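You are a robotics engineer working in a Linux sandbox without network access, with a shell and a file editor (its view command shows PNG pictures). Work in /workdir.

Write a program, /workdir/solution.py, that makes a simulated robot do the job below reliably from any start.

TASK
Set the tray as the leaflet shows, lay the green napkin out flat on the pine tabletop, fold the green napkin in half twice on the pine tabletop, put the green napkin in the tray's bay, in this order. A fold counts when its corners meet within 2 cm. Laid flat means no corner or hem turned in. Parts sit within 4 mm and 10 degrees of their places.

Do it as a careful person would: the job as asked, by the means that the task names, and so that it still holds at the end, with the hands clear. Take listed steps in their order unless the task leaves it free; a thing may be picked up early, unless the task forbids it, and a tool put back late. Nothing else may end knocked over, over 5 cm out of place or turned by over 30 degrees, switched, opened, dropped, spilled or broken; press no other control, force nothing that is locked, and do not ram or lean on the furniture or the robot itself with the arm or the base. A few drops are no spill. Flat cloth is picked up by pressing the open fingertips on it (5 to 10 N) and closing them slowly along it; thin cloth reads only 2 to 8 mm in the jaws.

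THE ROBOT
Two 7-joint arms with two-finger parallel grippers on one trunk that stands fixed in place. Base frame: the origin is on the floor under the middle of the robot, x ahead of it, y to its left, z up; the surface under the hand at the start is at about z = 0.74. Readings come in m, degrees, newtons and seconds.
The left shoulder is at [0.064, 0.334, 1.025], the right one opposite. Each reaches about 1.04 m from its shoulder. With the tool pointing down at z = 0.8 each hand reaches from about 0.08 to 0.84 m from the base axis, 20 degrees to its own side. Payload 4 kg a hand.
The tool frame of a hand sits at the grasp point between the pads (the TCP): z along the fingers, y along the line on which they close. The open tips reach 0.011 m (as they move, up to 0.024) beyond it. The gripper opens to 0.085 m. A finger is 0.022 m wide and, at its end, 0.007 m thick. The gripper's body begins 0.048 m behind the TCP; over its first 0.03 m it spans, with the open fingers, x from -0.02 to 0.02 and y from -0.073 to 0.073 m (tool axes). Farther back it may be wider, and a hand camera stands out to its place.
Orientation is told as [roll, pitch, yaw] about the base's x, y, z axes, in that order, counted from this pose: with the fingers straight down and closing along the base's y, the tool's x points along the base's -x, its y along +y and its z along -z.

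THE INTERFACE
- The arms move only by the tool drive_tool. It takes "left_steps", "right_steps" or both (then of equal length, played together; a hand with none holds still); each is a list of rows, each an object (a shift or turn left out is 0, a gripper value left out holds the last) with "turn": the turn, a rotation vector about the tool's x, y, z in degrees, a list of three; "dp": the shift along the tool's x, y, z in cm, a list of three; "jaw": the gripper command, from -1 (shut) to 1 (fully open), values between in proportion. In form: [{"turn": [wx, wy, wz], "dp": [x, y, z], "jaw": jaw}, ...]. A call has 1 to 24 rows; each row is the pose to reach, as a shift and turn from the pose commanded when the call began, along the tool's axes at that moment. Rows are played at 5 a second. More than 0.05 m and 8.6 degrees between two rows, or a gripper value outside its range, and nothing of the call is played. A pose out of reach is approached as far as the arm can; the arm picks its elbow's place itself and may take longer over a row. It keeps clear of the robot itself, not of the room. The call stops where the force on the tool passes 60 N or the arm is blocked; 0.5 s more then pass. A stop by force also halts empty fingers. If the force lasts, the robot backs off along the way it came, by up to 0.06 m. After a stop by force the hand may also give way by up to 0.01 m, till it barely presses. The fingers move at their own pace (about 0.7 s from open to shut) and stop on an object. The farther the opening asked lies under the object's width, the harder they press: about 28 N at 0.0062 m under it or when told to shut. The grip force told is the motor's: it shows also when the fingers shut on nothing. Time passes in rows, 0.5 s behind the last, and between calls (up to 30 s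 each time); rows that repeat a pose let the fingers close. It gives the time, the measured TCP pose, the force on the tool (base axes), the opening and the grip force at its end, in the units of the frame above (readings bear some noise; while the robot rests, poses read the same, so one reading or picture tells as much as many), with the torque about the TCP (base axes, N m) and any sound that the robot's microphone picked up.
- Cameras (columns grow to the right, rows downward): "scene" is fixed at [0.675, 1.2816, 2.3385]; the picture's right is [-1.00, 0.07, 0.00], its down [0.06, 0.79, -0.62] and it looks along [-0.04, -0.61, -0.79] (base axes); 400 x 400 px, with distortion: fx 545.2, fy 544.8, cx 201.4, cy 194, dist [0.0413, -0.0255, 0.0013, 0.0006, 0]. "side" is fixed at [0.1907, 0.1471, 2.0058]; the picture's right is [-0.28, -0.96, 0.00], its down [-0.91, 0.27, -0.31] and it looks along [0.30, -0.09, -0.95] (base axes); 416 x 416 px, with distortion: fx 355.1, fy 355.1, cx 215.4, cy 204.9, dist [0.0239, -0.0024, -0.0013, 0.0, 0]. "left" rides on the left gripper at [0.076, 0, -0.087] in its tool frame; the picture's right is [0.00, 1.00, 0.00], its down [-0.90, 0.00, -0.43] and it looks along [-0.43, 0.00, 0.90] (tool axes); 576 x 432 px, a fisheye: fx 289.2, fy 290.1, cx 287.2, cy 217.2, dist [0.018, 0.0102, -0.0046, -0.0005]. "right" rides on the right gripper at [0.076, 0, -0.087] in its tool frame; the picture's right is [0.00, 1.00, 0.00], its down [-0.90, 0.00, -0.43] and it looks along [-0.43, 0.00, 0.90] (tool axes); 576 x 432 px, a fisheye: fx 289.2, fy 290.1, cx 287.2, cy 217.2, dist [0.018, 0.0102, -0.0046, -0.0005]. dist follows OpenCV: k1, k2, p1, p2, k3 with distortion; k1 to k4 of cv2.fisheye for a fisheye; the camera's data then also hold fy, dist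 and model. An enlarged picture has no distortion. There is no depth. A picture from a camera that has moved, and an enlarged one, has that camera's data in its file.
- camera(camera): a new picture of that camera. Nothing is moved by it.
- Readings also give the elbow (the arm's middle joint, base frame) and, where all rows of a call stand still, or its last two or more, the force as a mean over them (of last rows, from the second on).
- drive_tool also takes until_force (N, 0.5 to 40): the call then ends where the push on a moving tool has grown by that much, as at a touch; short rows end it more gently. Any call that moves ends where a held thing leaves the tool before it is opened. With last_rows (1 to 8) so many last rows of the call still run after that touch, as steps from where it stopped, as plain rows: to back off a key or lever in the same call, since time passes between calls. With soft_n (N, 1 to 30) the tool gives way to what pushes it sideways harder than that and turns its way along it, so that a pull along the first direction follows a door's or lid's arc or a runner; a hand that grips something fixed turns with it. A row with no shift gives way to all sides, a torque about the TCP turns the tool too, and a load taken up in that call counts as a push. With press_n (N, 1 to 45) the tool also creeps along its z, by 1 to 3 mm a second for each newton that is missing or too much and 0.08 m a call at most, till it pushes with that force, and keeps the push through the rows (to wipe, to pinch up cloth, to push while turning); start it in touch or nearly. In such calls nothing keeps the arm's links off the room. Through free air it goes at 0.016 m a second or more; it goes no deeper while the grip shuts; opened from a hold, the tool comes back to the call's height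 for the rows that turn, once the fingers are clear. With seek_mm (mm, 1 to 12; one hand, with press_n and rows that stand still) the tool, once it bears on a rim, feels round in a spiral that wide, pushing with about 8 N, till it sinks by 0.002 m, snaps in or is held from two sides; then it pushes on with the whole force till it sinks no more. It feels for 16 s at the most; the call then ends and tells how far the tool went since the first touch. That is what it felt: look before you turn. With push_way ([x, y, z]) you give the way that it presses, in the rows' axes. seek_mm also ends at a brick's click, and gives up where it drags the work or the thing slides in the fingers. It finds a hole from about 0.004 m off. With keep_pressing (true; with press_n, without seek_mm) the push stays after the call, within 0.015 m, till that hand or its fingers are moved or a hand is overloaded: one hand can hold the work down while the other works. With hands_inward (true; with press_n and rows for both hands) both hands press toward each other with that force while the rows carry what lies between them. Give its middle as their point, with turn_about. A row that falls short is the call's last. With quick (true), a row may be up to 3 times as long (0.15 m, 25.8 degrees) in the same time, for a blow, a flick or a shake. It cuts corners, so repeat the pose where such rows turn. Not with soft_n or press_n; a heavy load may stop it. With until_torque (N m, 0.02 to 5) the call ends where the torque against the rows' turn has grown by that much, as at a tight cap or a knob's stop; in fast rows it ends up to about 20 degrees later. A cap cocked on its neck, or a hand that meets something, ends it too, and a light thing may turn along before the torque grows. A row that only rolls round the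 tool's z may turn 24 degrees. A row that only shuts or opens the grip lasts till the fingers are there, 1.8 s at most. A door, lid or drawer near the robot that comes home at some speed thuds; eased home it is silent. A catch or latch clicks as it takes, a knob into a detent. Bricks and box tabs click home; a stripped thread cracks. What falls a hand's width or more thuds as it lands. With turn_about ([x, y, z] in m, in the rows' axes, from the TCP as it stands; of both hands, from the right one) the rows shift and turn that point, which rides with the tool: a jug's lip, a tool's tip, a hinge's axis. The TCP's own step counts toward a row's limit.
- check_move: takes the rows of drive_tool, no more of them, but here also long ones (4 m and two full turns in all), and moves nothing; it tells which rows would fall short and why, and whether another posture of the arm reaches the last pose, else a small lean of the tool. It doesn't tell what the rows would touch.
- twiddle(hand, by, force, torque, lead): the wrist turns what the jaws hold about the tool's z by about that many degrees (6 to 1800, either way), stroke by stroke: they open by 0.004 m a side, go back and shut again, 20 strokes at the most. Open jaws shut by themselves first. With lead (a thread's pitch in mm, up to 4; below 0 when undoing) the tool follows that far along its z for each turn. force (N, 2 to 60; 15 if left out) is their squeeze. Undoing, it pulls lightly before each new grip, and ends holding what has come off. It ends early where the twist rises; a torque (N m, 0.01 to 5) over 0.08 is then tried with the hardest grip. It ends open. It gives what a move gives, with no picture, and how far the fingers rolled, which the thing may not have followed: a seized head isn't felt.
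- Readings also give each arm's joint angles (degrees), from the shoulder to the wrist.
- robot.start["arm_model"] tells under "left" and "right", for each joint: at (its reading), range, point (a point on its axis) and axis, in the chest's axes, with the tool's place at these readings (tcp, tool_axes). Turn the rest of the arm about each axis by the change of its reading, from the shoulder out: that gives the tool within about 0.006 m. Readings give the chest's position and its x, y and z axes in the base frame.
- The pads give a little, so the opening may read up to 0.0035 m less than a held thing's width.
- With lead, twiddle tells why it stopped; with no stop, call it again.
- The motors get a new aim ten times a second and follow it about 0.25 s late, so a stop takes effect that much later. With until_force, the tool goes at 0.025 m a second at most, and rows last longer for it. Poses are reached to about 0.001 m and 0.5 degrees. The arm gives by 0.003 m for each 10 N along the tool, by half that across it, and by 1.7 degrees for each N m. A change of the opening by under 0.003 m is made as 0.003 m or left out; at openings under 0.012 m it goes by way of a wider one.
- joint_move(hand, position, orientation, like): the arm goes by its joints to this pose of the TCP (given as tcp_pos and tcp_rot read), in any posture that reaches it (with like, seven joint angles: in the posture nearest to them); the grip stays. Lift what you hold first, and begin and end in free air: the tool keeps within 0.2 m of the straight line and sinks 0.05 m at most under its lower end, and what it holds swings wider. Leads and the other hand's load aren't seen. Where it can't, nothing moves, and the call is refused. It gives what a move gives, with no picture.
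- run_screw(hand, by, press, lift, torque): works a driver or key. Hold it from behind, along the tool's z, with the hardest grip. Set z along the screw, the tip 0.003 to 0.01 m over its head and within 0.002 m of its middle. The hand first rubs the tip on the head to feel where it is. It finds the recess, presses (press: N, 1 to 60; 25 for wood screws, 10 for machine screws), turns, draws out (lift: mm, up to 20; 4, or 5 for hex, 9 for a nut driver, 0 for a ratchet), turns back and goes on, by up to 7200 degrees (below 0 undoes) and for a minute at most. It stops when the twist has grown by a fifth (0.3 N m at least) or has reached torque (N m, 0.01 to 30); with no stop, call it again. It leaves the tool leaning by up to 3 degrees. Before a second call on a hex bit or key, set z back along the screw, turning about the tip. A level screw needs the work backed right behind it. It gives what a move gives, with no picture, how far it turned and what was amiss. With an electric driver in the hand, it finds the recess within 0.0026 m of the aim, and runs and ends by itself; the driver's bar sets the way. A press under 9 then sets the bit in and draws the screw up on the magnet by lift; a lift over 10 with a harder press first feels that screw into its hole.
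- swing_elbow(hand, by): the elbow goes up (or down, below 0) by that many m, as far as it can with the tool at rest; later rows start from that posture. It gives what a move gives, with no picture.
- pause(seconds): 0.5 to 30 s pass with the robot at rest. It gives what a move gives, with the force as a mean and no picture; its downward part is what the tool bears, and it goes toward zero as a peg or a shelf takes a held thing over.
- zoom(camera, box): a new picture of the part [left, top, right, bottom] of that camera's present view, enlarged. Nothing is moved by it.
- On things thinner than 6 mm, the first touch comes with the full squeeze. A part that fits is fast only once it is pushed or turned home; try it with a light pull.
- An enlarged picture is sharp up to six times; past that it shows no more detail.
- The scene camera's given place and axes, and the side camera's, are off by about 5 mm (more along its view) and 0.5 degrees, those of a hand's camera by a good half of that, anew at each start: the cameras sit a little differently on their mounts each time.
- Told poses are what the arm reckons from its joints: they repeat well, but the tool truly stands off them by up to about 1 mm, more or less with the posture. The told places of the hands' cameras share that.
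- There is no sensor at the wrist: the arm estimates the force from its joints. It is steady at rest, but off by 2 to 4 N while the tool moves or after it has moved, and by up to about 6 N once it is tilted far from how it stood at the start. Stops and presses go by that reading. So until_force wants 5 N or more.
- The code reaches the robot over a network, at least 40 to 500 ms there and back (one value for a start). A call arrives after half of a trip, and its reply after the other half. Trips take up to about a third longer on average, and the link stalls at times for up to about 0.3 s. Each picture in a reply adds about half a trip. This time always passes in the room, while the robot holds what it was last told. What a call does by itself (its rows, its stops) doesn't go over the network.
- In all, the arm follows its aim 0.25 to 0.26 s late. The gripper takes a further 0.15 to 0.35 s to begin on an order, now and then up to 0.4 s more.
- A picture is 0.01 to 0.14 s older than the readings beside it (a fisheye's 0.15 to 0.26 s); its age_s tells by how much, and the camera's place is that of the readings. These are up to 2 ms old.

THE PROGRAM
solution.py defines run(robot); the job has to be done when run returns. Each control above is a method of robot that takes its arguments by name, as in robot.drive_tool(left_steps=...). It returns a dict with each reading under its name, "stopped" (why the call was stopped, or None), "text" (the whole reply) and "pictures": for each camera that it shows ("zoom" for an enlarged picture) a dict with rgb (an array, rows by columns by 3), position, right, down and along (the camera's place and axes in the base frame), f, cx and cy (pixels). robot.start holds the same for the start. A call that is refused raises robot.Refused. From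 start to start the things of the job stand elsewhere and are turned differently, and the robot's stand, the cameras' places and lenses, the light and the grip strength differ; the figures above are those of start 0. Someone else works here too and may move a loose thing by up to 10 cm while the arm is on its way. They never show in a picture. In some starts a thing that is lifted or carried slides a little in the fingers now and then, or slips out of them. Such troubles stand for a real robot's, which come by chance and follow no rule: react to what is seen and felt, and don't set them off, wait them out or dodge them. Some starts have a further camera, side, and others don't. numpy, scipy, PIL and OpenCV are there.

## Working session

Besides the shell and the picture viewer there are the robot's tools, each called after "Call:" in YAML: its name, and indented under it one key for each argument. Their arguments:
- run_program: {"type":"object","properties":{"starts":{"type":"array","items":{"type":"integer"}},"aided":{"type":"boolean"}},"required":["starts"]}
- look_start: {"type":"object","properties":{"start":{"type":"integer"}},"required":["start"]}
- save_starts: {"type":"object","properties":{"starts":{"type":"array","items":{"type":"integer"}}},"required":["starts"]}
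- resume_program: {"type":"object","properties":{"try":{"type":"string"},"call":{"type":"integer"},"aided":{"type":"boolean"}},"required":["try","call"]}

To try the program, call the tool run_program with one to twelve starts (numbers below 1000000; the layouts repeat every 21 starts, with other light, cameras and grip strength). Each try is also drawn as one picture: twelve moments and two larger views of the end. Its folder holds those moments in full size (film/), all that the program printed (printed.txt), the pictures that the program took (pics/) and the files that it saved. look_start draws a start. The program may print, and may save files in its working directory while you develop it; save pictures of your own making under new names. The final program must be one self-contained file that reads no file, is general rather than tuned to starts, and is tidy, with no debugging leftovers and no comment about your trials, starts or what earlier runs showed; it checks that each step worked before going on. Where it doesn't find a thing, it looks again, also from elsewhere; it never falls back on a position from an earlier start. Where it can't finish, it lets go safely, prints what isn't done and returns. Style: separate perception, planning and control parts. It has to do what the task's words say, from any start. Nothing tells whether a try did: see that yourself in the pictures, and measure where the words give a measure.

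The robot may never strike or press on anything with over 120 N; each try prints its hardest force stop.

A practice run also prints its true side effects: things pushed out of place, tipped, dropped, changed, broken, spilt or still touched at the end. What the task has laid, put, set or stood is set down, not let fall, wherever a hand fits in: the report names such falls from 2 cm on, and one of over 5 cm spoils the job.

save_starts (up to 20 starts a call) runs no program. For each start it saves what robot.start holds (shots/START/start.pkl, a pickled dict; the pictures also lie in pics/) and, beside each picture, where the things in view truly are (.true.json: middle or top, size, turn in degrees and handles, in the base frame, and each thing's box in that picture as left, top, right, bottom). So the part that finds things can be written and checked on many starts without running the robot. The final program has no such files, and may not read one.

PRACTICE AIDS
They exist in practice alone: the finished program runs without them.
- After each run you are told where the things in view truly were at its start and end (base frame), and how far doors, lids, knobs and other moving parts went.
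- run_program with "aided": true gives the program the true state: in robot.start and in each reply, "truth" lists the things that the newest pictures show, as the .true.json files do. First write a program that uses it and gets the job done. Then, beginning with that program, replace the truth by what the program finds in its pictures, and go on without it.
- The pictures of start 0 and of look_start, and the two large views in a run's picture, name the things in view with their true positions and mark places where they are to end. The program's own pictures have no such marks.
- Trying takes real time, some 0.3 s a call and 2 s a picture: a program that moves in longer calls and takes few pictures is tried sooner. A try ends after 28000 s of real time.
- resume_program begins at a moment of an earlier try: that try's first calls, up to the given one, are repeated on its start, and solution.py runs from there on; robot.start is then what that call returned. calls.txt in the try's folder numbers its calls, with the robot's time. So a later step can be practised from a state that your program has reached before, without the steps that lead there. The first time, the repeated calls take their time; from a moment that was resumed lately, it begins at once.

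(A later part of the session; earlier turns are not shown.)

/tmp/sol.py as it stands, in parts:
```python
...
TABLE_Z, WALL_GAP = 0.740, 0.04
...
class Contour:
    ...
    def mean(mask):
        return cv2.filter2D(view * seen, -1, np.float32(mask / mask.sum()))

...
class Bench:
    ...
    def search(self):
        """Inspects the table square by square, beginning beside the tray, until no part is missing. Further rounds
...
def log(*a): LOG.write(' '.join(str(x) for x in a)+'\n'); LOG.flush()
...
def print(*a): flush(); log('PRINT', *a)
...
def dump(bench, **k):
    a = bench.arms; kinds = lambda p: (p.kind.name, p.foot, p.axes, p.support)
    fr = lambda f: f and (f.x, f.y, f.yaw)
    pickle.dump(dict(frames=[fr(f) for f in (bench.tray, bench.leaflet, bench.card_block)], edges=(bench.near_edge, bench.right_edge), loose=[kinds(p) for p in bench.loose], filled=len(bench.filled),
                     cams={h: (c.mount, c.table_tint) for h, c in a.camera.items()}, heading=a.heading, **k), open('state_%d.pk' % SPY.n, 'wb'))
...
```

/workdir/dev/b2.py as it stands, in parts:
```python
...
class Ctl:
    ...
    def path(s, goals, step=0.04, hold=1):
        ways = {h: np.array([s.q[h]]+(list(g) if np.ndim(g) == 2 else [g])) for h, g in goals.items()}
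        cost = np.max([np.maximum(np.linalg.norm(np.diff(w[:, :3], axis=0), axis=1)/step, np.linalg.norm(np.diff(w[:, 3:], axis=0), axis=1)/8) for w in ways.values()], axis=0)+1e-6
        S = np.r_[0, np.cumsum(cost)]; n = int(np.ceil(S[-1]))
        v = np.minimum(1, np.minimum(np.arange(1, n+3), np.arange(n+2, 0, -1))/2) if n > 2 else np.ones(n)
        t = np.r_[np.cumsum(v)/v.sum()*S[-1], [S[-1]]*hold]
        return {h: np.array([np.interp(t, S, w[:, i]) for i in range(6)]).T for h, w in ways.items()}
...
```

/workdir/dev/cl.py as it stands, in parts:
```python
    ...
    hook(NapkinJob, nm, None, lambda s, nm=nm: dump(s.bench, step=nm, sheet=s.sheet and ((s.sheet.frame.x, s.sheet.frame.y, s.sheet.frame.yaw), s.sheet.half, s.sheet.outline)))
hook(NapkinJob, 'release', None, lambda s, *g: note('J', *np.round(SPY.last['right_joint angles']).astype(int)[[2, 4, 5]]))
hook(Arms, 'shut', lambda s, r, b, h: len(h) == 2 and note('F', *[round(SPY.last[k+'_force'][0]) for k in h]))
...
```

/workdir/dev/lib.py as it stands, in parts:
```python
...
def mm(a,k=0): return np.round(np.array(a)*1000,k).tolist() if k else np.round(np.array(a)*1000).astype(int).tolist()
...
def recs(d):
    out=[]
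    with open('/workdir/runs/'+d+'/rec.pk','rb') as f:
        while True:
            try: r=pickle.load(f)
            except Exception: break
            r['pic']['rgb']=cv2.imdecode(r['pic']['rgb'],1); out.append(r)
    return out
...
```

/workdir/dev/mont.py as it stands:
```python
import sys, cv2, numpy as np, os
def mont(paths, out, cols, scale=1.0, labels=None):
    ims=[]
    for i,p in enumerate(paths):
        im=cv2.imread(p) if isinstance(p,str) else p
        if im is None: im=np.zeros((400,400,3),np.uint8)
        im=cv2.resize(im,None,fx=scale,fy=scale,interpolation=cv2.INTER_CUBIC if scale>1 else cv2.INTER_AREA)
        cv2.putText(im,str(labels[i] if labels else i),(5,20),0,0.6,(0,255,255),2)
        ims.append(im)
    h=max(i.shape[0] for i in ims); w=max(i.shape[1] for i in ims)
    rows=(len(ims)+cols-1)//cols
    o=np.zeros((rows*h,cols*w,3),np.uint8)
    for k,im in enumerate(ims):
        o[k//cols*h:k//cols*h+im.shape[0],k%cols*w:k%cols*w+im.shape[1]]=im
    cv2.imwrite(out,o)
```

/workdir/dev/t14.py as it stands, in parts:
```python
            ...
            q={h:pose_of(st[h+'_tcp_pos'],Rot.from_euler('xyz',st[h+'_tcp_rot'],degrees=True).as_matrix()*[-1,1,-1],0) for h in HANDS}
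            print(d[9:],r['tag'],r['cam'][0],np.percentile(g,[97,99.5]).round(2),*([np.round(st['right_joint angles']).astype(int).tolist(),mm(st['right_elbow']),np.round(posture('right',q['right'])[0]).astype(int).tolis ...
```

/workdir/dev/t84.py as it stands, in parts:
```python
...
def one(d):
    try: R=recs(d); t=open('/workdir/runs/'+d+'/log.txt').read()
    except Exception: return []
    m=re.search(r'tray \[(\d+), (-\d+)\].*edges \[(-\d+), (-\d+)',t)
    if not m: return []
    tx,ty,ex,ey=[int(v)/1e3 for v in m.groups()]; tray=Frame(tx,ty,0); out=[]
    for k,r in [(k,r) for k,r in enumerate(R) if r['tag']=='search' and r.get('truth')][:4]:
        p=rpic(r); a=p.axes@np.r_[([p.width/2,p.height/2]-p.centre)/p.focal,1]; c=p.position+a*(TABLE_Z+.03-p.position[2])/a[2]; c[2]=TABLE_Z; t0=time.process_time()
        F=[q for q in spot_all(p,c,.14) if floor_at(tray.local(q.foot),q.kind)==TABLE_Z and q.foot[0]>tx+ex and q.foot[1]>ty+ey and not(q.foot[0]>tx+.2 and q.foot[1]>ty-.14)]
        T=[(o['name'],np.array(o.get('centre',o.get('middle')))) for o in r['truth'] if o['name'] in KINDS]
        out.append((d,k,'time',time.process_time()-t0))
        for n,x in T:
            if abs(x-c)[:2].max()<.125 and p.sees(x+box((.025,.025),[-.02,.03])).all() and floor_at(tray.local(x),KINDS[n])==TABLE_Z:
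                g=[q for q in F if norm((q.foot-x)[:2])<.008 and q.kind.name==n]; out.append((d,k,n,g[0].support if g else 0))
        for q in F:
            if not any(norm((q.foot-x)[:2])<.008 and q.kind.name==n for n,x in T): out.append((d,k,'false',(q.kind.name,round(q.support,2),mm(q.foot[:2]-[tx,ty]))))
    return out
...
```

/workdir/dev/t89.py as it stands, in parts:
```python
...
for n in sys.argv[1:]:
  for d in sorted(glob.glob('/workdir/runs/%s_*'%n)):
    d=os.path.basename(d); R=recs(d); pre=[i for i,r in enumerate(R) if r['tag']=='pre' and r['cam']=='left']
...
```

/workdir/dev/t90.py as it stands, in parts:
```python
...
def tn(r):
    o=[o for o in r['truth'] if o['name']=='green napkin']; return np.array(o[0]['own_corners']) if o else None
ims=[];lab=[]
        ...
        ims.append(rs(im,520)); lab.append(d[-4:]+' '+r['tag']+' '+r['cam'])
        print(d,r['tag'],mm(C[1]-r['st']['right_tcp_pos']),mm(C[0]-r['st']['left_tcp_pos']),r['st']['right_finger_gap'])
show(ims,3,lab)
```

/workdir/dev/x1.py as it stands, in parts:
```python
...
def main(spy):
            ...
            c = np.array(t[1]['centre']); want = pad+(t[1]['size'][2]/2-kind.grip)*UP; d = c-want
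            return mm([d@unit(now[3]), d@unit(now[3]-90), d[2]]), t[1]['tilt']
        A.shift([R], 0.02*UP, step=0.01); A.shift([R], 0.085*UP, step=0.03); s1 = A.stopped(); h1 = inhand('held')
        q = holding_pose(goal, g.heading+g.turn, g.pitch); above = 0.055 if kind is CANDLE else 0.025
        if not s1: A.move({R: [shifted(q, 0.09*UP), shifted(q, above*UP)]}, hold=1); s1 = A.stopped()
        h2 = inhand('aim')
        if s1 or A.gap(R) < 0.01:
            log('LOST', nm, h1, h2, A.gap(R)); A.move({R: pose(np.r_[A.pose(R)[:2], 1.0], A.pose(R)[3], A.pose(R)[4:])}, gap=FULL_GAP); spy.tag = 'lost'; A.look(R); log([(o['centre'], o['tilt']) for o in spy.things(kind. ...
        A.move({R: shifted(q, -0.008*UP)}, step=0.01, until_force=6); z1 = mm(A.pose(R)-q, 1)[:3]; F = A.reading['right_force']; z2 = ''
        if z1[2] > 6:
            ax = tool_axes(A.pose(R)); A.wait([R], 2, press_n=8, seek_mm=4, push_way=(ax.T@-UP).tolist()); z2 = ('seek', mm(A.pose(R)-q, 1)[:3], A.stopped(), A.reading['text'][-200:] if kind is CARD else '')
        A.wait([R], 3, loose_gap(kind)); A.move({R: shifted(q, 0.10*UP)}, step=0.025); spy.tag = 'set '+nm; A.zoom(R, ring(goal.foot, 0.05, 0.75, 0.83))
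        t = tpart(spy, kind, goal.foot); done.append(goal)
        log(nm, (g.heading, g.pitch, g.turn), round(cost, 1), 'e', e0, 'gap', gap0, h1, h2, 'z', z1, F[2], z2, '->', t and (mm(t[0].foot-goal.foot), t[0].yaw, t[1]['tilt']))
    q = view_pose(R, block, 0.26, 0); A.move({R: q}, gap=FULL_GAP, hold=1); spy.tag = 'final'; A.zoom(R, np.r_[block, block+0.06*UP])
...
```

View /workdir/dev/a.png

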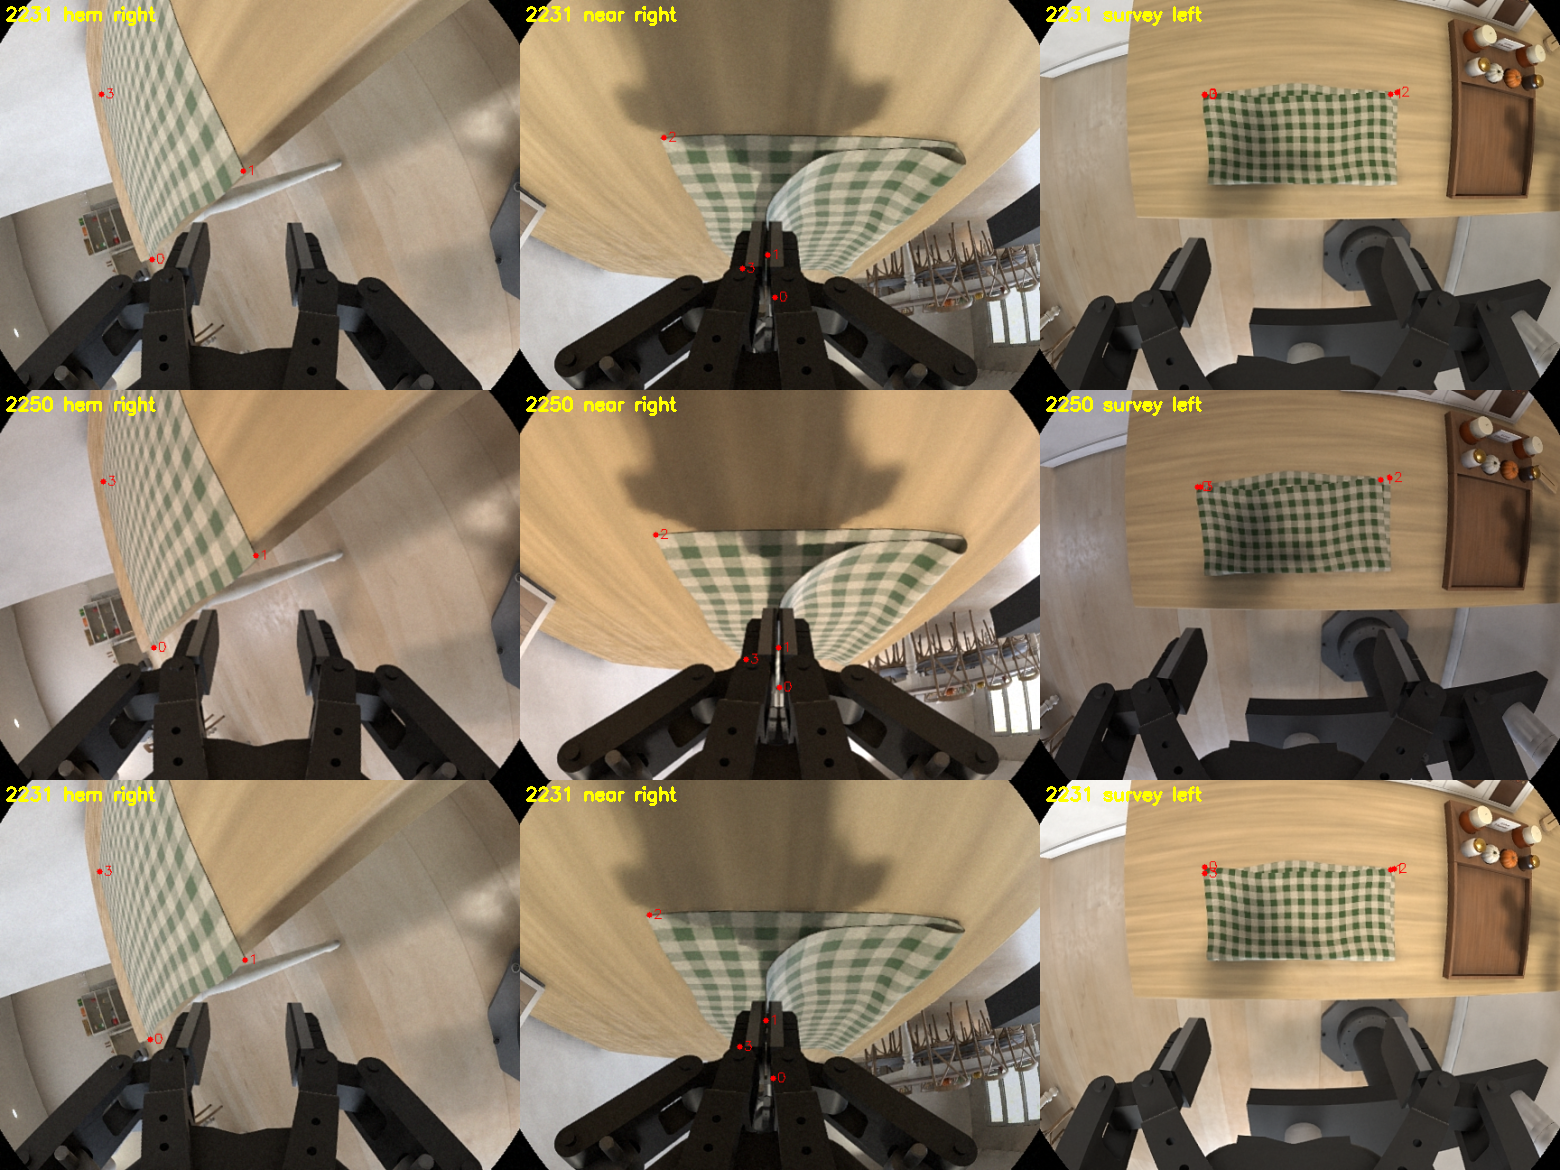

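```bash
cd /workdir/dev; cat > t91.py <<'E'
from lib import *
import re
def tn(r):
    o=[o for o in r['truth'] if o['name']=='green napkin']; return np.array(o[0]['own_corners']) if o else None
f=lambda a: str(mm(a)).replace(' ','')
rows=[]
for n in sys.argv[1:]:
  for d in sorted(glob.glob('/workdir/runs/%s_*'%n)):
    d=os.path.basename(d); R=recs(d); near=[i for i,r in enumerate(R) if r['tag']=='near']
    if len(near)<2: continue
    i=near[1]; h=max(j for j in range(i) if R[j]['tag']=='hem'); H,N=tn(R[h]),tn(R[i])
    if H is None or N is None: continue
    t=open('/workdir/runs/'+d+'/log.txt').read(); tx=int(re.search(r'tray \[(\d+)',t)[1]); 
    sh,sn=R[h]['st'],R[i]['st']; e=round((tx-45)/50)*.05+.045-.2255
    F=re.search(r'first_fold.* F (\S+) (\S+) hem',t)
    rows.append((mm(N[1,1]-sn['right_tcp_pos'][1]),d[:3],d[-4:],'L%d'%(int(d.split('start')[1])%21),'e%d'%(e*1000),'ov',mm(e-H[:2,0]),'z',mm(H[:2,2]-TABLE_Z),'pre',f(H[0]-sh['left_tcp_pos']),f(H[1]-sh['right_tcp_pos']),'held',f(N[0]-sn['left_tcp_pos']),f(N[1]-sn['right_tcp_pos']),F and F.groups(),'y%d'%(1000*sh['right_tcp_pos'][1]),np.round(sh['right_joint angles']).astype(int)[[2,4,5]].tolist(),np.round(sn['right_joint angles']).astype(int)[[2,4,5]].tolist()))
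for r in sorted(rows,key=lambda r:r[0]): print(' '.join(str(x).replace(', ',',') for x in r[1:]))
E
python t91.py 047 048 049 050
```

```text
048 2212 L7 e319 ov [20,11] z [-1,0] pre [27,-3,-16] [37,-11,-16] held [0,-2,-2] [0,-8,-9] ('-8','-7') y187 [-9,-33,-54] [-21,-35,24]
047 2191 L7 e319 ov [23,12] z [-4,-2] pre [25,-2,-20] [36,-9,-17] held [0,-2,-3] [1,-6,-9] ('-6','-2') y186 [-9,-32,-55] [-20,-36,24]
048 2209 L4 e319 ov [9,9] z [1,0] pre [37,5,-14] [37,-6,-16] held [0,-1,-12] [0,-6,-8] ('-8','-7') y178 [-8,-31,-55] [-20,-36,24]
049 2246 L20 e319 ov [9,6] z [1,1] pre [38,5,-15] [40,-7,-14] held [0,1,-14] [1,-6,-12] ('-14','-4') y175 [-8,-31,-56] [-21,-34,24]
050 2228 L2 e419 ov [12,6] z [0,1] pre [35,5,-15] [41,-8,-15] held [0,2,-11] [-1,-5,-14] ('-6','-5') y233 [-12,-27,-43] [0,-43,46]
047 2160 L18 e419 ov [13,8] z [0,0] pre [34,6,-15] [39,-8,-15] held [0,-3,-13] [0,-4,-12] ('-8','-6') y180 [-8,-18,-49] [-18,-26,39]
048 2206 L1 e369 ov [13,6] z [0,1] pre [35,3,-16] [42,-7,-14] held [0,1,-12] [0,-4,-15] ('-7','-3') y184 [-7,-24,-51] [-19,-30,31]
048 2208 L3 e419 ov [13,7] z [0,1] pre [36,5,-16] [41,-6,-14] held [1,1,-10] [0,-4,-14] ('-6','-6') y178 [-8,-19,-49] [-19,-25,39]
048 2213 L8 e369 ov [12,9] z [1,0] pre [37,6,-14] [41,-7,-15] held [0,5,-8] [0,-4,-11] ('-4','-8') y131 [-6,-19,-60] [-33,-12,27]
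049 2239 L13 e319 ov [14,12] z [-1,-1] pre [34,4,-16] [38,-11,-17] held [0,3,-10] [1,-4,-7] ('-7','-5') y186 [-10,-33,-55] [-18,-38,25]
050 2251 L4 e319 ov [15,10] z [-2,0] pre [32,6,-17] [36,-7,-16] held [0,0,-8] [0,-4,-10] ('-10','-6') y172 [-8,-31,-57] [-23,-32,23]
050 2255 L8 e369 ov [11,10] z [1,0] pre [36,6,-14] [37,-8,-15] held [0,2,-12] [0,-4,-11] ('-9','-2') y137 [-6,-20,-58] [-32,-13,28]
047 2155 L13 e319 ov [13,10] z [0,0] pre [36,6,-16] [39,-6,-15] held [-1,4,-9] [1,-3,-11] ('-4','-4') y183 [-8,-32,-54] [-19,-36,25]
047 2171 L8 e369 ov [13,7] z [0,1] pre [34,6,-15] [40,-6,-14] held [0,1,-10] [0,-3,-13] ('-8','-7') y117 [-6,-17,-62] [-36,-6,27]
048 2215 L10 e269 ov [12,6] z [0,1] pre [34,6,-16] [37,-5,-15] held [-1,-3,-10] [-1,-3,-14] ('-9','-3') y235 [-10,-36,-50] [-6,-56,26]
048 2219 L14 e369 ov [15,8] z [-2,0] pre [33,8,-18] [40,-6,-15] held [0,4,-6] [0,-3,-13] ('-7','-6') y136 [-6,-20,-58] [-33,-12,28]
049 2231 L5 e419 ov [11,11] z [1,0] pre [35,6,-13] [35,-5,-15] held [0,0,-11] [0,-3,-9] ('-12','-6') y176 [-8,-18,-48] [-20,-23,39]
049 2243 L17 e319 ov [12,11] z [0,0] pre [35,6,-16] [37,-5,-15] held [0,0,-13] [0,-3,-9] ('-6','-7') y181 [-8,-32,-54] [-20,-36,25]
050 2238 L12 e269 ov [16,8] z [-2,0] pre [27,7,-17] [35,-6,-17] held [-1,-2,-5] [-1,-3,-11] ('-13','-7') y181 [-8,-29,-57] [-26,-32,17]
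050 2242 L16 e269 ov [13,9] z [-1,0] pre [32,4,-16] [35,-7,-18] held [0,-3,-9] [-1,-3,-8] ('-9','-5') y186 [-9,-30,-57] [-26,-34,17]
047 2156 L14 e369 ov [12,8] z [0,0] pre [33,4,-15] [36,-6,-14] held [0,-4,-10] [-1,-2,-14] ('-11','-6') y132 [-6,-18,-59] [-33,-12,28]
047 2157 L15 e319 ov [13,12] z [0,-1] pre [37,8,-15] [38,-6,-17] held [0,4,-8] [1,-2,-9] ('-2','-3') y180 [-8,-32,-54] [-21,-35,24]
047 2175 L12 e269 ov [12,10] z [0,0] pre [32,4,-16] [35,-5,-16] held [1,-1,-9] [2,-2,-9] ('-8','-7') y184 [-9,-30,-58] [-26,-32,16]
048 2205 L0 e319 ov [11,7] z [1,0] pre [34,6,-14] [39,-5,-15] held [0,1,-11] [0,-2,-12] ('-9','-5') y183 [-10,-33,-55] [-18,-38,26]
048 2220 L15 e319 ov [13,11] z [0,0] pre [34,5,-15] [36,-7,-15] held [0,-4,-13] [1,-2,-10] ('-7','-5') y185 [-10,-32,-55] [-18,-39,26]
048 2221 L16 e269 ov [12,11] z [0,-1] pre [33,4,-15] [34,-7,-18] held [1,-1,-9] [-1,-2,-7] ('-14','-7') y183 [-8,-29,-57] [-27,-32,16]
048 2223 L18 e419 ov [13,12] z [0,-1] pre [34,4,-16] [35,-7,-16] held [0,0,-12] [0,-2,-9] ('-9','-7') y183 [-9,-19,-48] [-18,-26,40]
049 2237 L11 e369 ov [11,8] z [1,0] pre [37,8,-14] [39,-5,-15] held [1,4,-10] [0,-2,-14] ('-5','-5') y133 [-6,-19,-59] [-34,-10,27]
049 2242 L16 e269 ov [11,7] z [0,0] pre [33,4,-15] [36,-7,-16] held [0,-1,-12] [0,-2,-12] ('-10','-6') y181 [-9,-29,-58] [-26,-32,17]
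049 2245 L19 e319 ov [15,8] z [-2,0] pre [33,3,-17] [41,-9,-15] held [0,1,-6] [-1,-2,-13] None y185 [-9,-33,-55] [-18,-38,26]
047 2158 L16 e269 ov [14,7] z [-1,0] pre [32,5,-17] [37,-6,-18] held [0,-2,-8] [0,-1,-12] ('-9','-6') y186 [-8,-31,-56] [-26,-32,16]
049 2232 L6 e369 ov [15,9] z [-2,0] pre [30,7,-17] [36,-6,-16] held [0,-2,-8] [0,-1,-13] ('-12','-8') y133 [-5,-18,-59] [-33,-12,28]
049 2235 L9 e319 ov [13,8] z [0,0] pre [33,5,-15] [38,-4,-15] held [0,1,-12] [0,-1,-13] ('-9','-6') y180 [-7,-32,-54] [-21,-35,24]
050 2261 L14 e369 ov [13,8] z [0,0] pre [35,7,-15] [39,-6,-15] held [0,3,-10] [1,-1,-12] ('-8','-3') y131 [-6,-19,-59] [-33,-11,27]
048 2217 L12 e269 ov [9,5] z [1,1] pre [36,6,-15] [39,-4,-15] held [0,2,-11] [1,0,-10] ('-11','-7') y181 [-9,-30,-58] [-26,-33,17]
049 2233 L7 e319 ov [13,10] z [1,0] pre [36,1,-15] [38,-8,-15] held [0,1,-8] [1,0,-11] ('-7','-6') y189 [-9,-33,-55] [-21,-36,24]
047 2170 L7 e319 ov [22,12] z [-3,-6] pre [25,-1,-18] [36,-9,-22] held [0,-5,-3] [0,1,-18] ('-2','-1') y189 [-9,-33,-54] [-19,-37,25]
050 2247 L0 e319 ov [16,8] z [-2,0] pre [32,7,-17] [40,-6,-15] held [-1,2,-7] [0,5,-7] ('-3','-3') y182 [-8,-31,-54] [-20,-36,24]
050 2248 L1 e369 ov [12,8] z [0,0] pre [37,4,-15] [41,-8,-15] held [-1,1,-11] [0,6,-5] ('-4','-3') y180 [-8,-25,-52] [-20,-29,32]
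047 2163 L0 e319 ov [12,8] z [0,0] pre [35,8,-16] [40,-7,-15] held [0,2,-11] [0,7,-7] ('-8','-7') y184 [-8,-32,-54] [-19,-36,25]
047 2165 L2 e419 ov [13,13] z [0,-2] pre [33,3,-15] [34,-11,-18] held [0,-5,-14] [1,7,-3] ('-6','-6') y237 [-13,-28,-42] [0,-42,46]
047 2164 L1 e369 ov [11,12] z [1,-1] pre [36,5,-14] [35,-10,-16] held [0,-2,-15] [0,8,-5] ('-8','-6') y197 [-10,-28,-51] [-13,-36,34]
050 2231 L5 e419 ov [13,7] z [0,1] pre [34,5,-15] [39,-7,-15] held [0,-4,-13] [0,14,-7] ('-12','-6') y179 [-8,-18,-48] [-19,-25,39]
050 2250 L3 e419 ov [10,7] z [1,1] pre [36,4,-14] [39,-7,-15] held [0,-4,-14] [0,16,-5] ('-8','-4') y176 [-8,-18,-48] [-21,-23,39]
```

```bash
cd /workdir/dev; cat > t92.py <<'E'
from lib import *
import re
def tn(r):
    o=[o for o in r['truth'] if o['name']=='green napkin']; return np.array(o[0]['own_corners']) if o else None
rows=[]
for n in sys.argv[1:]:
  for d in sorted(glob.glob('/workdir/runs/%s_*'%n)):
    d=os.path.basename(d); R=recs(d); near=[i for i,r in enumerate(R) if r['tag']=='near']
    if len(near)<2: continue
    i=near[1]; h=max(j for j in range(i) if R[j]['tag']=='hem'); H,N=tn(R[h]),tn(R[i])
    if H is None or N is None: continue
    sh,sn=R[h]['st'],R[i]['st']
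    C=[l.split() for l in open('/workdir/runs/'+d+'/calls.txt')]; T={int(c[0]):float(c[1]) for c in C if c[0].isdigit()}
    a,b=R[h]['n'],R[i]['n']; 
    sl=(H[0]-sh['left_tcp_pos'])[1]-(N[0]-sn['left_tcp_pos'])[1]; sr=-(H[1]-sh['right_tcp_pos'])[1]+(N[1]-sn['right_tcp_pos'])[1]
    rows.append((sl+sr,d[:3],d[-4:],'L%d'%(int(d.split('start')[1])%21),'slip',mm([sl,sr]),'dsp',mm(sn['left_tcp_pos'][1]-sn['right_tcp_pos'][1]-sh['left_tcp_pos'][1]+sh['right_tcp_pos'][1]),'w',mm([H[0,1]-H[1,1],N[0,1]-N[1,1]]),np.round(np.diff([T[k] for k in range(a,b+1)]),1).tolist(),np.round(sh['left_joint angles']).astype(int)[[2,4,5]].tolist(),np.round(sn['left_joint angles']).astype(int)[[2,4,5]].tolist(),'Fy',sn['left_force'][1],sn['right_force'][1]))
for r in sorted(rows,key=lambda r:r[0]): print(' '.join(str(x).replace(', ',',') for x in r[1:]))
E
python t92.py 047 048 049 050
```

```text
048 2212 L7 slip [-1,3] dsp 20 w [332,350] [2.1,1.8,0.8,1.6,5.4,0.1,0.2] [-6,-43,50] [9,-35,78] Fy -1.9 5.3
047 2191 L7 slip [0,3] dsp 18 w [332,347] [1.9,1.8,0.8,1.6,5.4,0.1,0.2] [-3,-44,52] [11,-36,79] Fy -4.5 5.1
048 2213 L8 slip [2,3] dsp 3 w [353,352] [1.9,1.9,0.9,1.6,5.3,0.1,0.2] [1,-60,51] [17,-43,81] Fy -4.8 5.4
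048 2206 L1 slip [2,4] dsp 4 w [352,351] [1.8,1.8,0.7,1.6,5.3,0.1,0.1] [-6,-46,52] [10,-36,84] Fy -1.1 2.8
049 2246 L20 slip [4,1] dsp 4 w [353,351] [2.2,1.9,1.0,1.7,5.6,0.3,0.4] [16,-55,64] [30,-48,87] Fy -1.1 6.5
048 2208 L3 slip [4,2] dsp 3 w [354,351] [2.1,1.9,0.9,1.7,5.5,0.3,0.3] [10,-61,62] [24,-49,93] Fy -2.5 2.5
047 2155 L13 slip [2,4] dsp 4 w [353,351] [2.4,2.1,1.1,1.9,5.7,0.5,0.7] [2,-46,55] [15,-38,81] Fy -2.5 3.1
048 2209 L4 slip [5,1] dsp 4 w [352,350] [2.2,2.2,1.0,1.8,5.6,0.3,0.5] [17,-55,65] [29,-48,88] Fy -3.7 2.8
050 2228 L2 slip [3,3] dsp 6 w [353,352] [1.9,2.0,0.9,1.6,5.3,0.1,0.2] [-12,-41,54] [7,-34,96] Fy -3.9 2.8
049 2237 L11 slip [4,3] dsp 6 w [353,352] [2.3,2.2,1.1,1.8,5.7,0.3,0.6] [-9,-53,44] [9,-38,78] Fy -4.6 2.6
048 2219 L14 slip [4,3] dsp 9 w [351,353] [1.9,1.8,0.7,1.6,5.4,0.0,0.2] [9,-63,57] [25,-48,84] Fy -2.6 2.5
048 2205 L0 slip [5,2] dsp 6 w [353,352] [2.1,1.9,1.1,1.7,5.6,0.2,0.4] [10,-51,60] [23,-43,85] Fy -4.4 1.5
050 2255 L8 slip [4,4] dsp 9 w [351,352] [1.9,2.0,0.8,1.6,5.5,0.1,0.2] [8,-62,56] [23,-47,84] Fy -3.1 4.2
049 2243 L17 slip [5,2] dsp 6 w [353,351] [1.9,2.0,0.7,1.6,5.4,0.1,0.1] [0,-46,55] [14,-38,81] Fy -6.0 2.1
049 2245 L19 slip [1,6] dsp 5 w [353,350] [2.0,1.8,0.9,1.7,5.5,0.1,0.3] [-8,-39,51] [7,-33,79] Fy -3.0 2.3
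047 2171 L8 slip [5,3] dsp 6 w [354,352] [2.1,2.1,0.9,1.8,5.5,0.2,0.5] [2,-62,50] [18,-44,80] Fy -6.0 3.6
049 2235 L9 slip [5,3] dsp 6 w [352,350] [2.1,2.0,0.9,1.8,5.5,0.3,0.4] [2,-47,56] [16,-39,82] Fy -4.4 5.2
049 2239 L13 slip [1,7] dsp 6 w [354,352] [2.2,2.0,0.9,1.8,5.6,0.3,0.5] [6,-49,58] [20,-42,83] Fy -2.1 3.9
047 2175 L12 slip [4,4] dsp 3 w [354,349] [2.2,2.2,0.9,1.8,5.7,0.2,0.5] [6,-39,60] [19,-38,80] Fy -4.2 4.8
048 2217 L12 slip [4,4] dsp 1 w [353,346] [1.9,2.0,0.7,1.6,5.4,0.1,0.2] [4,-38,59] [17,-38,78] Fy -4.8 2.6
049 2231 L5 slip [6,2] dsp 9 w [353,354] [2.7,2.2,1.3,2.1,5.9,0.4,0.7] [-15,-46,46] [6,-34,88] Fy -2.1 3.5
047 2157 L15 slip [4,4] dsp 7 w [353,351] [2.0,1.9,0.8,1.6,5.5,0.1,0.2] [1,-46,54] [14,-38,81] Fy -2.0 2.0
048 2223 L18 slip [4,5] dsp 8 w [353,352] [1.9,1.9,0.8,1.6,5.3,0.1,0.2] [-14,-46,48] [6,-35,89] Fy -1.0 3.0
049 2233 L7 slip [1,8] dsp 18 w [337,346] [2.2,2.0,1.0,1.6,5.4,0.1,0.3] [-5,-42,51] [10,-35,79] Fy -1.5 0.3
048 2221 L16 slip [4,4] dsp 4 w [352,347] [2.1,2.1,0.9,1.8,5.5,0.2,0.3] [14,-43,63] [26,-43,82] Fy -3.5 1.2
050 2261 L14 slip [4,5] dsp 9 w [352,352] [2.1,2.1,0.9,1.7,5.6,0.2,0.4] [3,-60,52] [18,-44,82] Fy -5.6 2.7
049 2242 L16 slip [5,5] dsp 3 w [354,348] [2.0,2.1,0.8,1.7,5.5,0.1,0.4] [21,-47,68] [35,-49,87] Fy -5.3 1.5
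050 2251 L4 slip [7,4] dsp 7 w [354,351] [2.1,1.8,0.9,1.7,5.5,0.2,0.4] [16,-55,64] [29,-48,86] Fy -0.3 3.2
050 2242 L16 slip [7,4] dsp 5 w [354,348] [2.1,2.0,0.9,1.7,5.5,0.2,0.3] [15,-43,65] [28,-44,84] Fy -2.5 2.0
048 2215 L10 slip [8,3] dsp 7 w [354,350] [2.4,2.0,1.0,1.8,5.5,0.4,0.5] [20,-43,74] [35,-47,92] Fy -3.0 3.5
050 2238 L12 slip [8,3] dsp 4 w [354,347] [2.0,2.0,0.9,1.6,5.5,0.1,0.3] [7,-39,60] [19,-39,79] Fy -1.6 2.5
047 2156 L14 slip [8,4] dsp 8 w [352,348] [2.1,1.9,0.9,1.7,5.5,0.2,0.4] [10,-63,57] [26,-49,85] Fy -1.2 3.8
047 2158 L16 slip [7,5] dsp 8 w [353,349] [2.1,2.0,0.8,1.7,5.5,0.1,0.3] [16,-44,66] [29,-45,84] Fy -2.9 -0.6
047 2160 L18 slip [9,4] dsp 8 w [354,350] [2.2,2.1,1.0,1.7,5.6,0.2,0.5] [-9,-50,50] [10,-37,89] Fy -3.4 1.4
049 2232 L6 slip [9,5] dsp 9 w [353,348] [1.9,1.7,0.8,1.7,5.5,0.1,0.1] [2,-60,52] [18,-44,82] Fy -3.3 2.9
048 2220 L15 slip [10,5] dsp 10 w [352,347] [2.2,1.9,1.0,1.8,5.6,0.3,0.5] [2,-46,56] [16,-38,82] Fy -1.3 2.2
047 2170 L7 slip [4,11] dsp 24 w [329,338] [2.4,2.1,1.1,2.0,5.7,0.4,0.7] [-2,-45,52] [12,-36,80] Fy -6.3 3.4
050 2247 L0 slip [5,11] dsp 8 w [353,345] [2.0,2.1,0.9,1.6,5.5,0.2,0.3] [9,-51,60] [22,-43,84] Fy -4.5 2.5
050 2248 L1 slip [3,14] dsp 8 w [354,345] [2.1,2.1,0.9,1.7,5.5,0.2,0.4] [-2,-50,54] [14,-39,84] Fy -1.3 3.5
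047 2163 L0 slip [6,13] dsp 9 w [352,342] [2.4,2.2,1.1,1.9,5.7,0.4,0.6] [6,-49,58] [19,-41,82] Fy -1.3 1.2
047 2164 L1 slip [7,18] dsp 11 w [352,338] [2.2,2.2,0.9,1.8,5.6,0.2,0.5] [-6,-45,53] [10,-36,85] Fy 0.1 -0.7
047 2165 L2 slip [8,18] dsp 13 w [353,340] [2.1,2.1,0.8,1.5,5.5,0.1,0.2] [-6,-45,58] [11,-38,96] Fy 1.7 -0.3
050 2231 L5 slip [9,21] dsp 10 w [353,334] [2.5,2.8,1.3,1.9,5.7,0.5,0.8] [-13,-46,47] [7,-35,88] Fy 0.4 -0.1
050 2250 L3 slip [8,23] dsp 10 w [352,330] [2.5,2.3,1.1,1.9,5.7,0.4,0.6] [-13,-47,47] [7,-35,87] Fy -1.5 -0.7
```

```bash
cd /workdir/dev; cat > t93.py <<'E'
from lib import *
import re
def tn(r):
    o=[o for o in r['truth'] if o['name']=='green napkin']; return np.array(o[0]['own_corners']) if o else None
f=lambda a: str(mm(a)).replace(' ','')
rows=[]
for n in sys.argv[1:]:
  for d in sorted(glob.glob('/workdir/runs/%s_*'%n)):
    d=os.path.basename(d); R=recs(d); pre=[i for i,r in enumerate(R) if r['tag']=='pre' and r['cam']=='left']
    if len(pre)<2: continue
    i=pre[0]; h=max(j for j in range(i) if R[j]['tag']=='hem'); H,N,P,Q=tn(R[h]),tn(R[i-1]),tn(R[i]),tn(R[i+1])
    t=open('/workdir/runs/'+d+'/log.txt').read(); m=re.search(r'FL dy (\S+) sk (\S+) cy (\S+) cs (\S+)',t); dy,sk,cy,cs=map(float,m.groups())
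    def shape(C): return mm([(C[3,1]+C[2,1]-C[0,1]-C[1,1])/2,C[0,0]-C[1,0],C[3,0]-C[2,0]])
    e0,e1=(Q[3]-Q[0])[:2]*1000,(Q[2]-Q[1])[:2]*1000
    rows.append((dy,sk,cy,cs,*e0,*e1,int(n),*shape(H),*shape(N)))
    print(d[:3],d[-4:],'L%d'%(int(d.split('start')[1])%21),dy,sk,cy,cs,'H',shape(H),'N',shape(N),'lowshift',f((N-H)[3,:2]),f((N-H)[2,:2]),'E',np.round(e0).astype(int),np.round(e1).astype(int),'skewerr',round((e0[0]-e1[0])/2),'y',round((e0[1]+e1[1])/2))
pickle.dump(rows,open('f1.pk','wb'))
A=np.array(rows); dy,sk=A[:,0],A[:,1]; X=np.c_[dy-dy.mean(),sk-sk.mean(),A[:,8]==48,A[:,8]==49,A[:,8]==50]
for nm,y in (('skew',(A[:,4]-A[:,6])/2),('x',(A[:,4]+A[:,6])/2),('y',(A[:,5]+A[:,7])/2)):
    b=np.linalg.lstsq(X,y,rcond=None)[0]; print(nm,np.round(b,2),'res',round(np.std(y-X@b),1),'raw',round(y.std(),1))
E
python t93.py 048 049 050
```

```text
048 2205 L0 -6.5 -6.9 -1.5 -2.4 H [-3, -4, -3] N [-5, -3, -9] lowshift [-98,-4] [-92,-4] E [-10  -3] [ 2 -7] skewerr -6 y -5
048 2206 L1 -1.6 -11.0 3.4 -6.5 H [1, -7, -8] N [-3, -13, -13] lowshift [-98,0] [-93,-1] E [-9 -3] [-1 -7] skewerr -4 y -5
048 2208 L3 -4.0 -7.8 1.0 -3.3 H [-1, -6, -6] N [-3, -6, -9] lowshift [-95,-3] [-92,-2] E [-11   0] [ 1 -7] skewerr -6 y -3
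048 2209 L4 -13.0 0.8 -8.0 5.3 H [-6, 0, -1] N [-3, 12, 2] lowshift [-91,-6] [-94,-5] E [-11   3] [-1 -3] skewerr -5 y 0
048 2212 L7 -4.0 -3.4 1.0 1.1 H [9, -9, -1] N [2, 2, 2] lowshift [-91,-7] [-94,-7] E [-5  2] [ 0 -3] skewerr -2 y -1
048 2213 L8 -6.2 -6.3 -1.2 -1.8 H [-6, -3, -2] N [-3, -4, -12] lowshift [-103,2] [-93,1] E [-13  -6] [ 2 -4] skewerr -8 y -5
048 2215 L10 -3.6 -7.7 1.4 -3.2 H [2, -6, -10] N [-3, -7, -5] lowshift [-89,-3] [-94,-3] E [-6 -2] [-3 -7] skewerr -2 y -4
048 2217 L12 -11.3 -2.4 -6.3 2.1 H [-5, -4, 0] N [-4, 4, -3] lowshift [-97,-6] [-94,-5] E [-7 -3] [ 2 -9] skewerr -5 y -6
048 2219 L14 -2.4 -7.4 2.6 -2.9 H [-1, -7, -6] N [-6, -6, -5] lowshift [-91,-1] [-92,-1] E [-7 -4] [ -4 -10] skewerr -2 y -7
048 2220 L15 -8.5 -3.8 -3.5 0.7 H [-4, -2, -3] N [-1, 2, -5] lowshift [-94,-3] [-92,-3] E [-8  3] [-1 -6] skewerr -3 y -1
048 2221 L16 -10.6 -1.0 -5.6 3.5 H [-5, -1, 0] N [-3, 9, 0] lowshift [-91,-3] [-91,-4] E [-8  1] [-2 -5] skewerr -3 y -2
048 2223 L18 -8.6 -2.7 -3.6 1.8 H [-4, -1, -3] N [-3, 3, -3] lowshift [-94,-2] [-94,-3] E [-7  0] [-2 -6] skewerr -3 y -3
049 2231 L5 -12.2 -3.9 -7.2 1.1 H [-6, 0, 3] N [-10, 1, -7] lowshift [-97,-5] [-87,-4] E [-11   0] [ 2 -7] skewerr -7 y -4
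049 2232 L6 -4.8 -4.0 0.2 1.0 H [-1, -6, -5] N [-4, 1, 0] lowshift [-90,-2] [-95,-3] E [-1  4] [ 8 -6] skewerr -5 y -1
049 2233 L7 -7.4 -3.9 -2.4 1.1 H [0, -3, 4] N [-6, -1, -5] lowshift [-100,-8] [-91,-6] E [-3 -1] [ 8 -7] skewerr -6 y -4
049 2235 L9 -9.3 -3.7 -4.3 1.3 H [-3, -5, -5] N [-8, 2, -2] lowshift [-91,-4] [-94,-6] E [-4  2] [ 8 -5] skewerr -6 y -1
049 2237 L11 -3.2 -8.5 1.8 -3.5 H [-4, -3, -1] N [-4, 2, -12] lowshift [-101,1] [-90,1] E [-9 -1] [ 7 -6] skewerr -8 y -4
049 2239 L13 -8.1 -5.0 -3.1 0.0 H [-3, -2, -3] N [-7, 0, -4] lowshift [-88,-4] [-87,-4] E [ 0 -1] [ 2 -7] skewerr -1 y -4
049 2242 L16 -4.5 -9.3 0.5 -4.3 H [-1, -4, -6] N [-2, 1, -14] lowshift [-99,-2] [-91,-1] E [-2  0] [ 8 -7] skewerr -5 y -4
049 2243 L17 -8.1 -3.8 -3.1 1.2 H [-4, -1, -5] N [-6, 0, -5] lowshift [-88,-3] [-88,-3] E [-5  0] [ 1 -8] skewerr -3 y -4
049 2245 L19 -3.7 -6.6 1.3 -1.6 H [-3, -7, -2] N [-3, 0, -3] lowshift [-93,0] [-92,0] E [-1  1] [10 -6] skewerr -5 y -3
049 2246 L20 -10.0 -6.0 -5.0 -1.0 H [-5, -3, 0] N [-6, 1, -10] lowshift [-97,-2] [-87,-1] E [-11   2] [ 7 -5] skewerr -9 y -2
050 2228 L2 -7.7 -7.2 -3.2 -2.2 H [-3, -6, -2] N [-8, 3, -6] lowshift [-98,-5] [-94,-4] E [-1 -4] [ 6 -8] skewerr -4 y -6
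050 2231 L5 -9.5 -5.4 -5.0 -0.4 H [0, -6, -7] N [-14, 0, -2] lowshift [-95,-8] [-100,-8] E [-1 -1] [  4 -13] skewerr -3 y -7
050 2238 L12 -3.6 -4.1 0.9 0.9 H [1, -8, -5] N [-2, 1, -2] lowshift [-90,-2] [-93,-3] E [1 2] [ 8 -6] skewerr -4 y -2
050 2242 L16 -7.3 -4.3 -2.8 0.7 H [0, -4, -9] N [-4, 2, -3] lowshift [-87,-3] [-93,-4] E [-4  6] [ 5 -3] skewerr -5 y 2
050 2247 L0 -7.5 -1.7 -3.0 3.3 H [0, -8, -7] N [-10, 0, 3] lowshift [-93,-8] [-103,-8] E [ 1 -6] [ -5 -14] skewerr 3 y -10
050 2248 L1 -12.2 -3.0 -7.7 2.0 H [-2, -4, -5] N [-14, -1, -2] lowshift [-95,-7] [-98,-8] E [-4 -3] [ 5 -8] skewerr -5 y -6
050 2250 L3 -1.2 -9.5 3.3 -4.5 H [-1, -3, -6] N [-6, 0, -13] lowshift [-96,3] [-89,3] E [ 1 -2] [  4 -18] skewerr -2 y -10
050 2251 L4 -6.9 -4.5 -2.4 0.5 H [-1, -5, -6] N [-4, 1, -2] lowshift [-93,-2] [-97,-3] E [0 0] [ 3 -6] skewerr -2 y -3
050 2255 L8 -13.1 -4.9 -8.6 0.1 H [-6, -1, -1] N [-12, 0, -8] lowshift [-99,-5] [-92,-7] E [-11   2] [15 -2] skewerr -13 y 0
050 2261 L14 -3.3 -5.8 1.2 -0.8 H [-3, -5, -3] N [-4, -1, -7] lowshift [-96,0] [-92,-1] E [ 1 -3] [  5 -10] skewerr -2 y -7
skew [ 0.67  0.75 -4.3  -5.07 -3.27] res 2.2 raw 2.8
x [ 0.3   0.17 -4.66  0.79  1.7 ] res 1.8 raw 3.4
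y [-0.09  0.28 -3.61 -2.82 -4.9 ] res 2.3 raw 2.6
```

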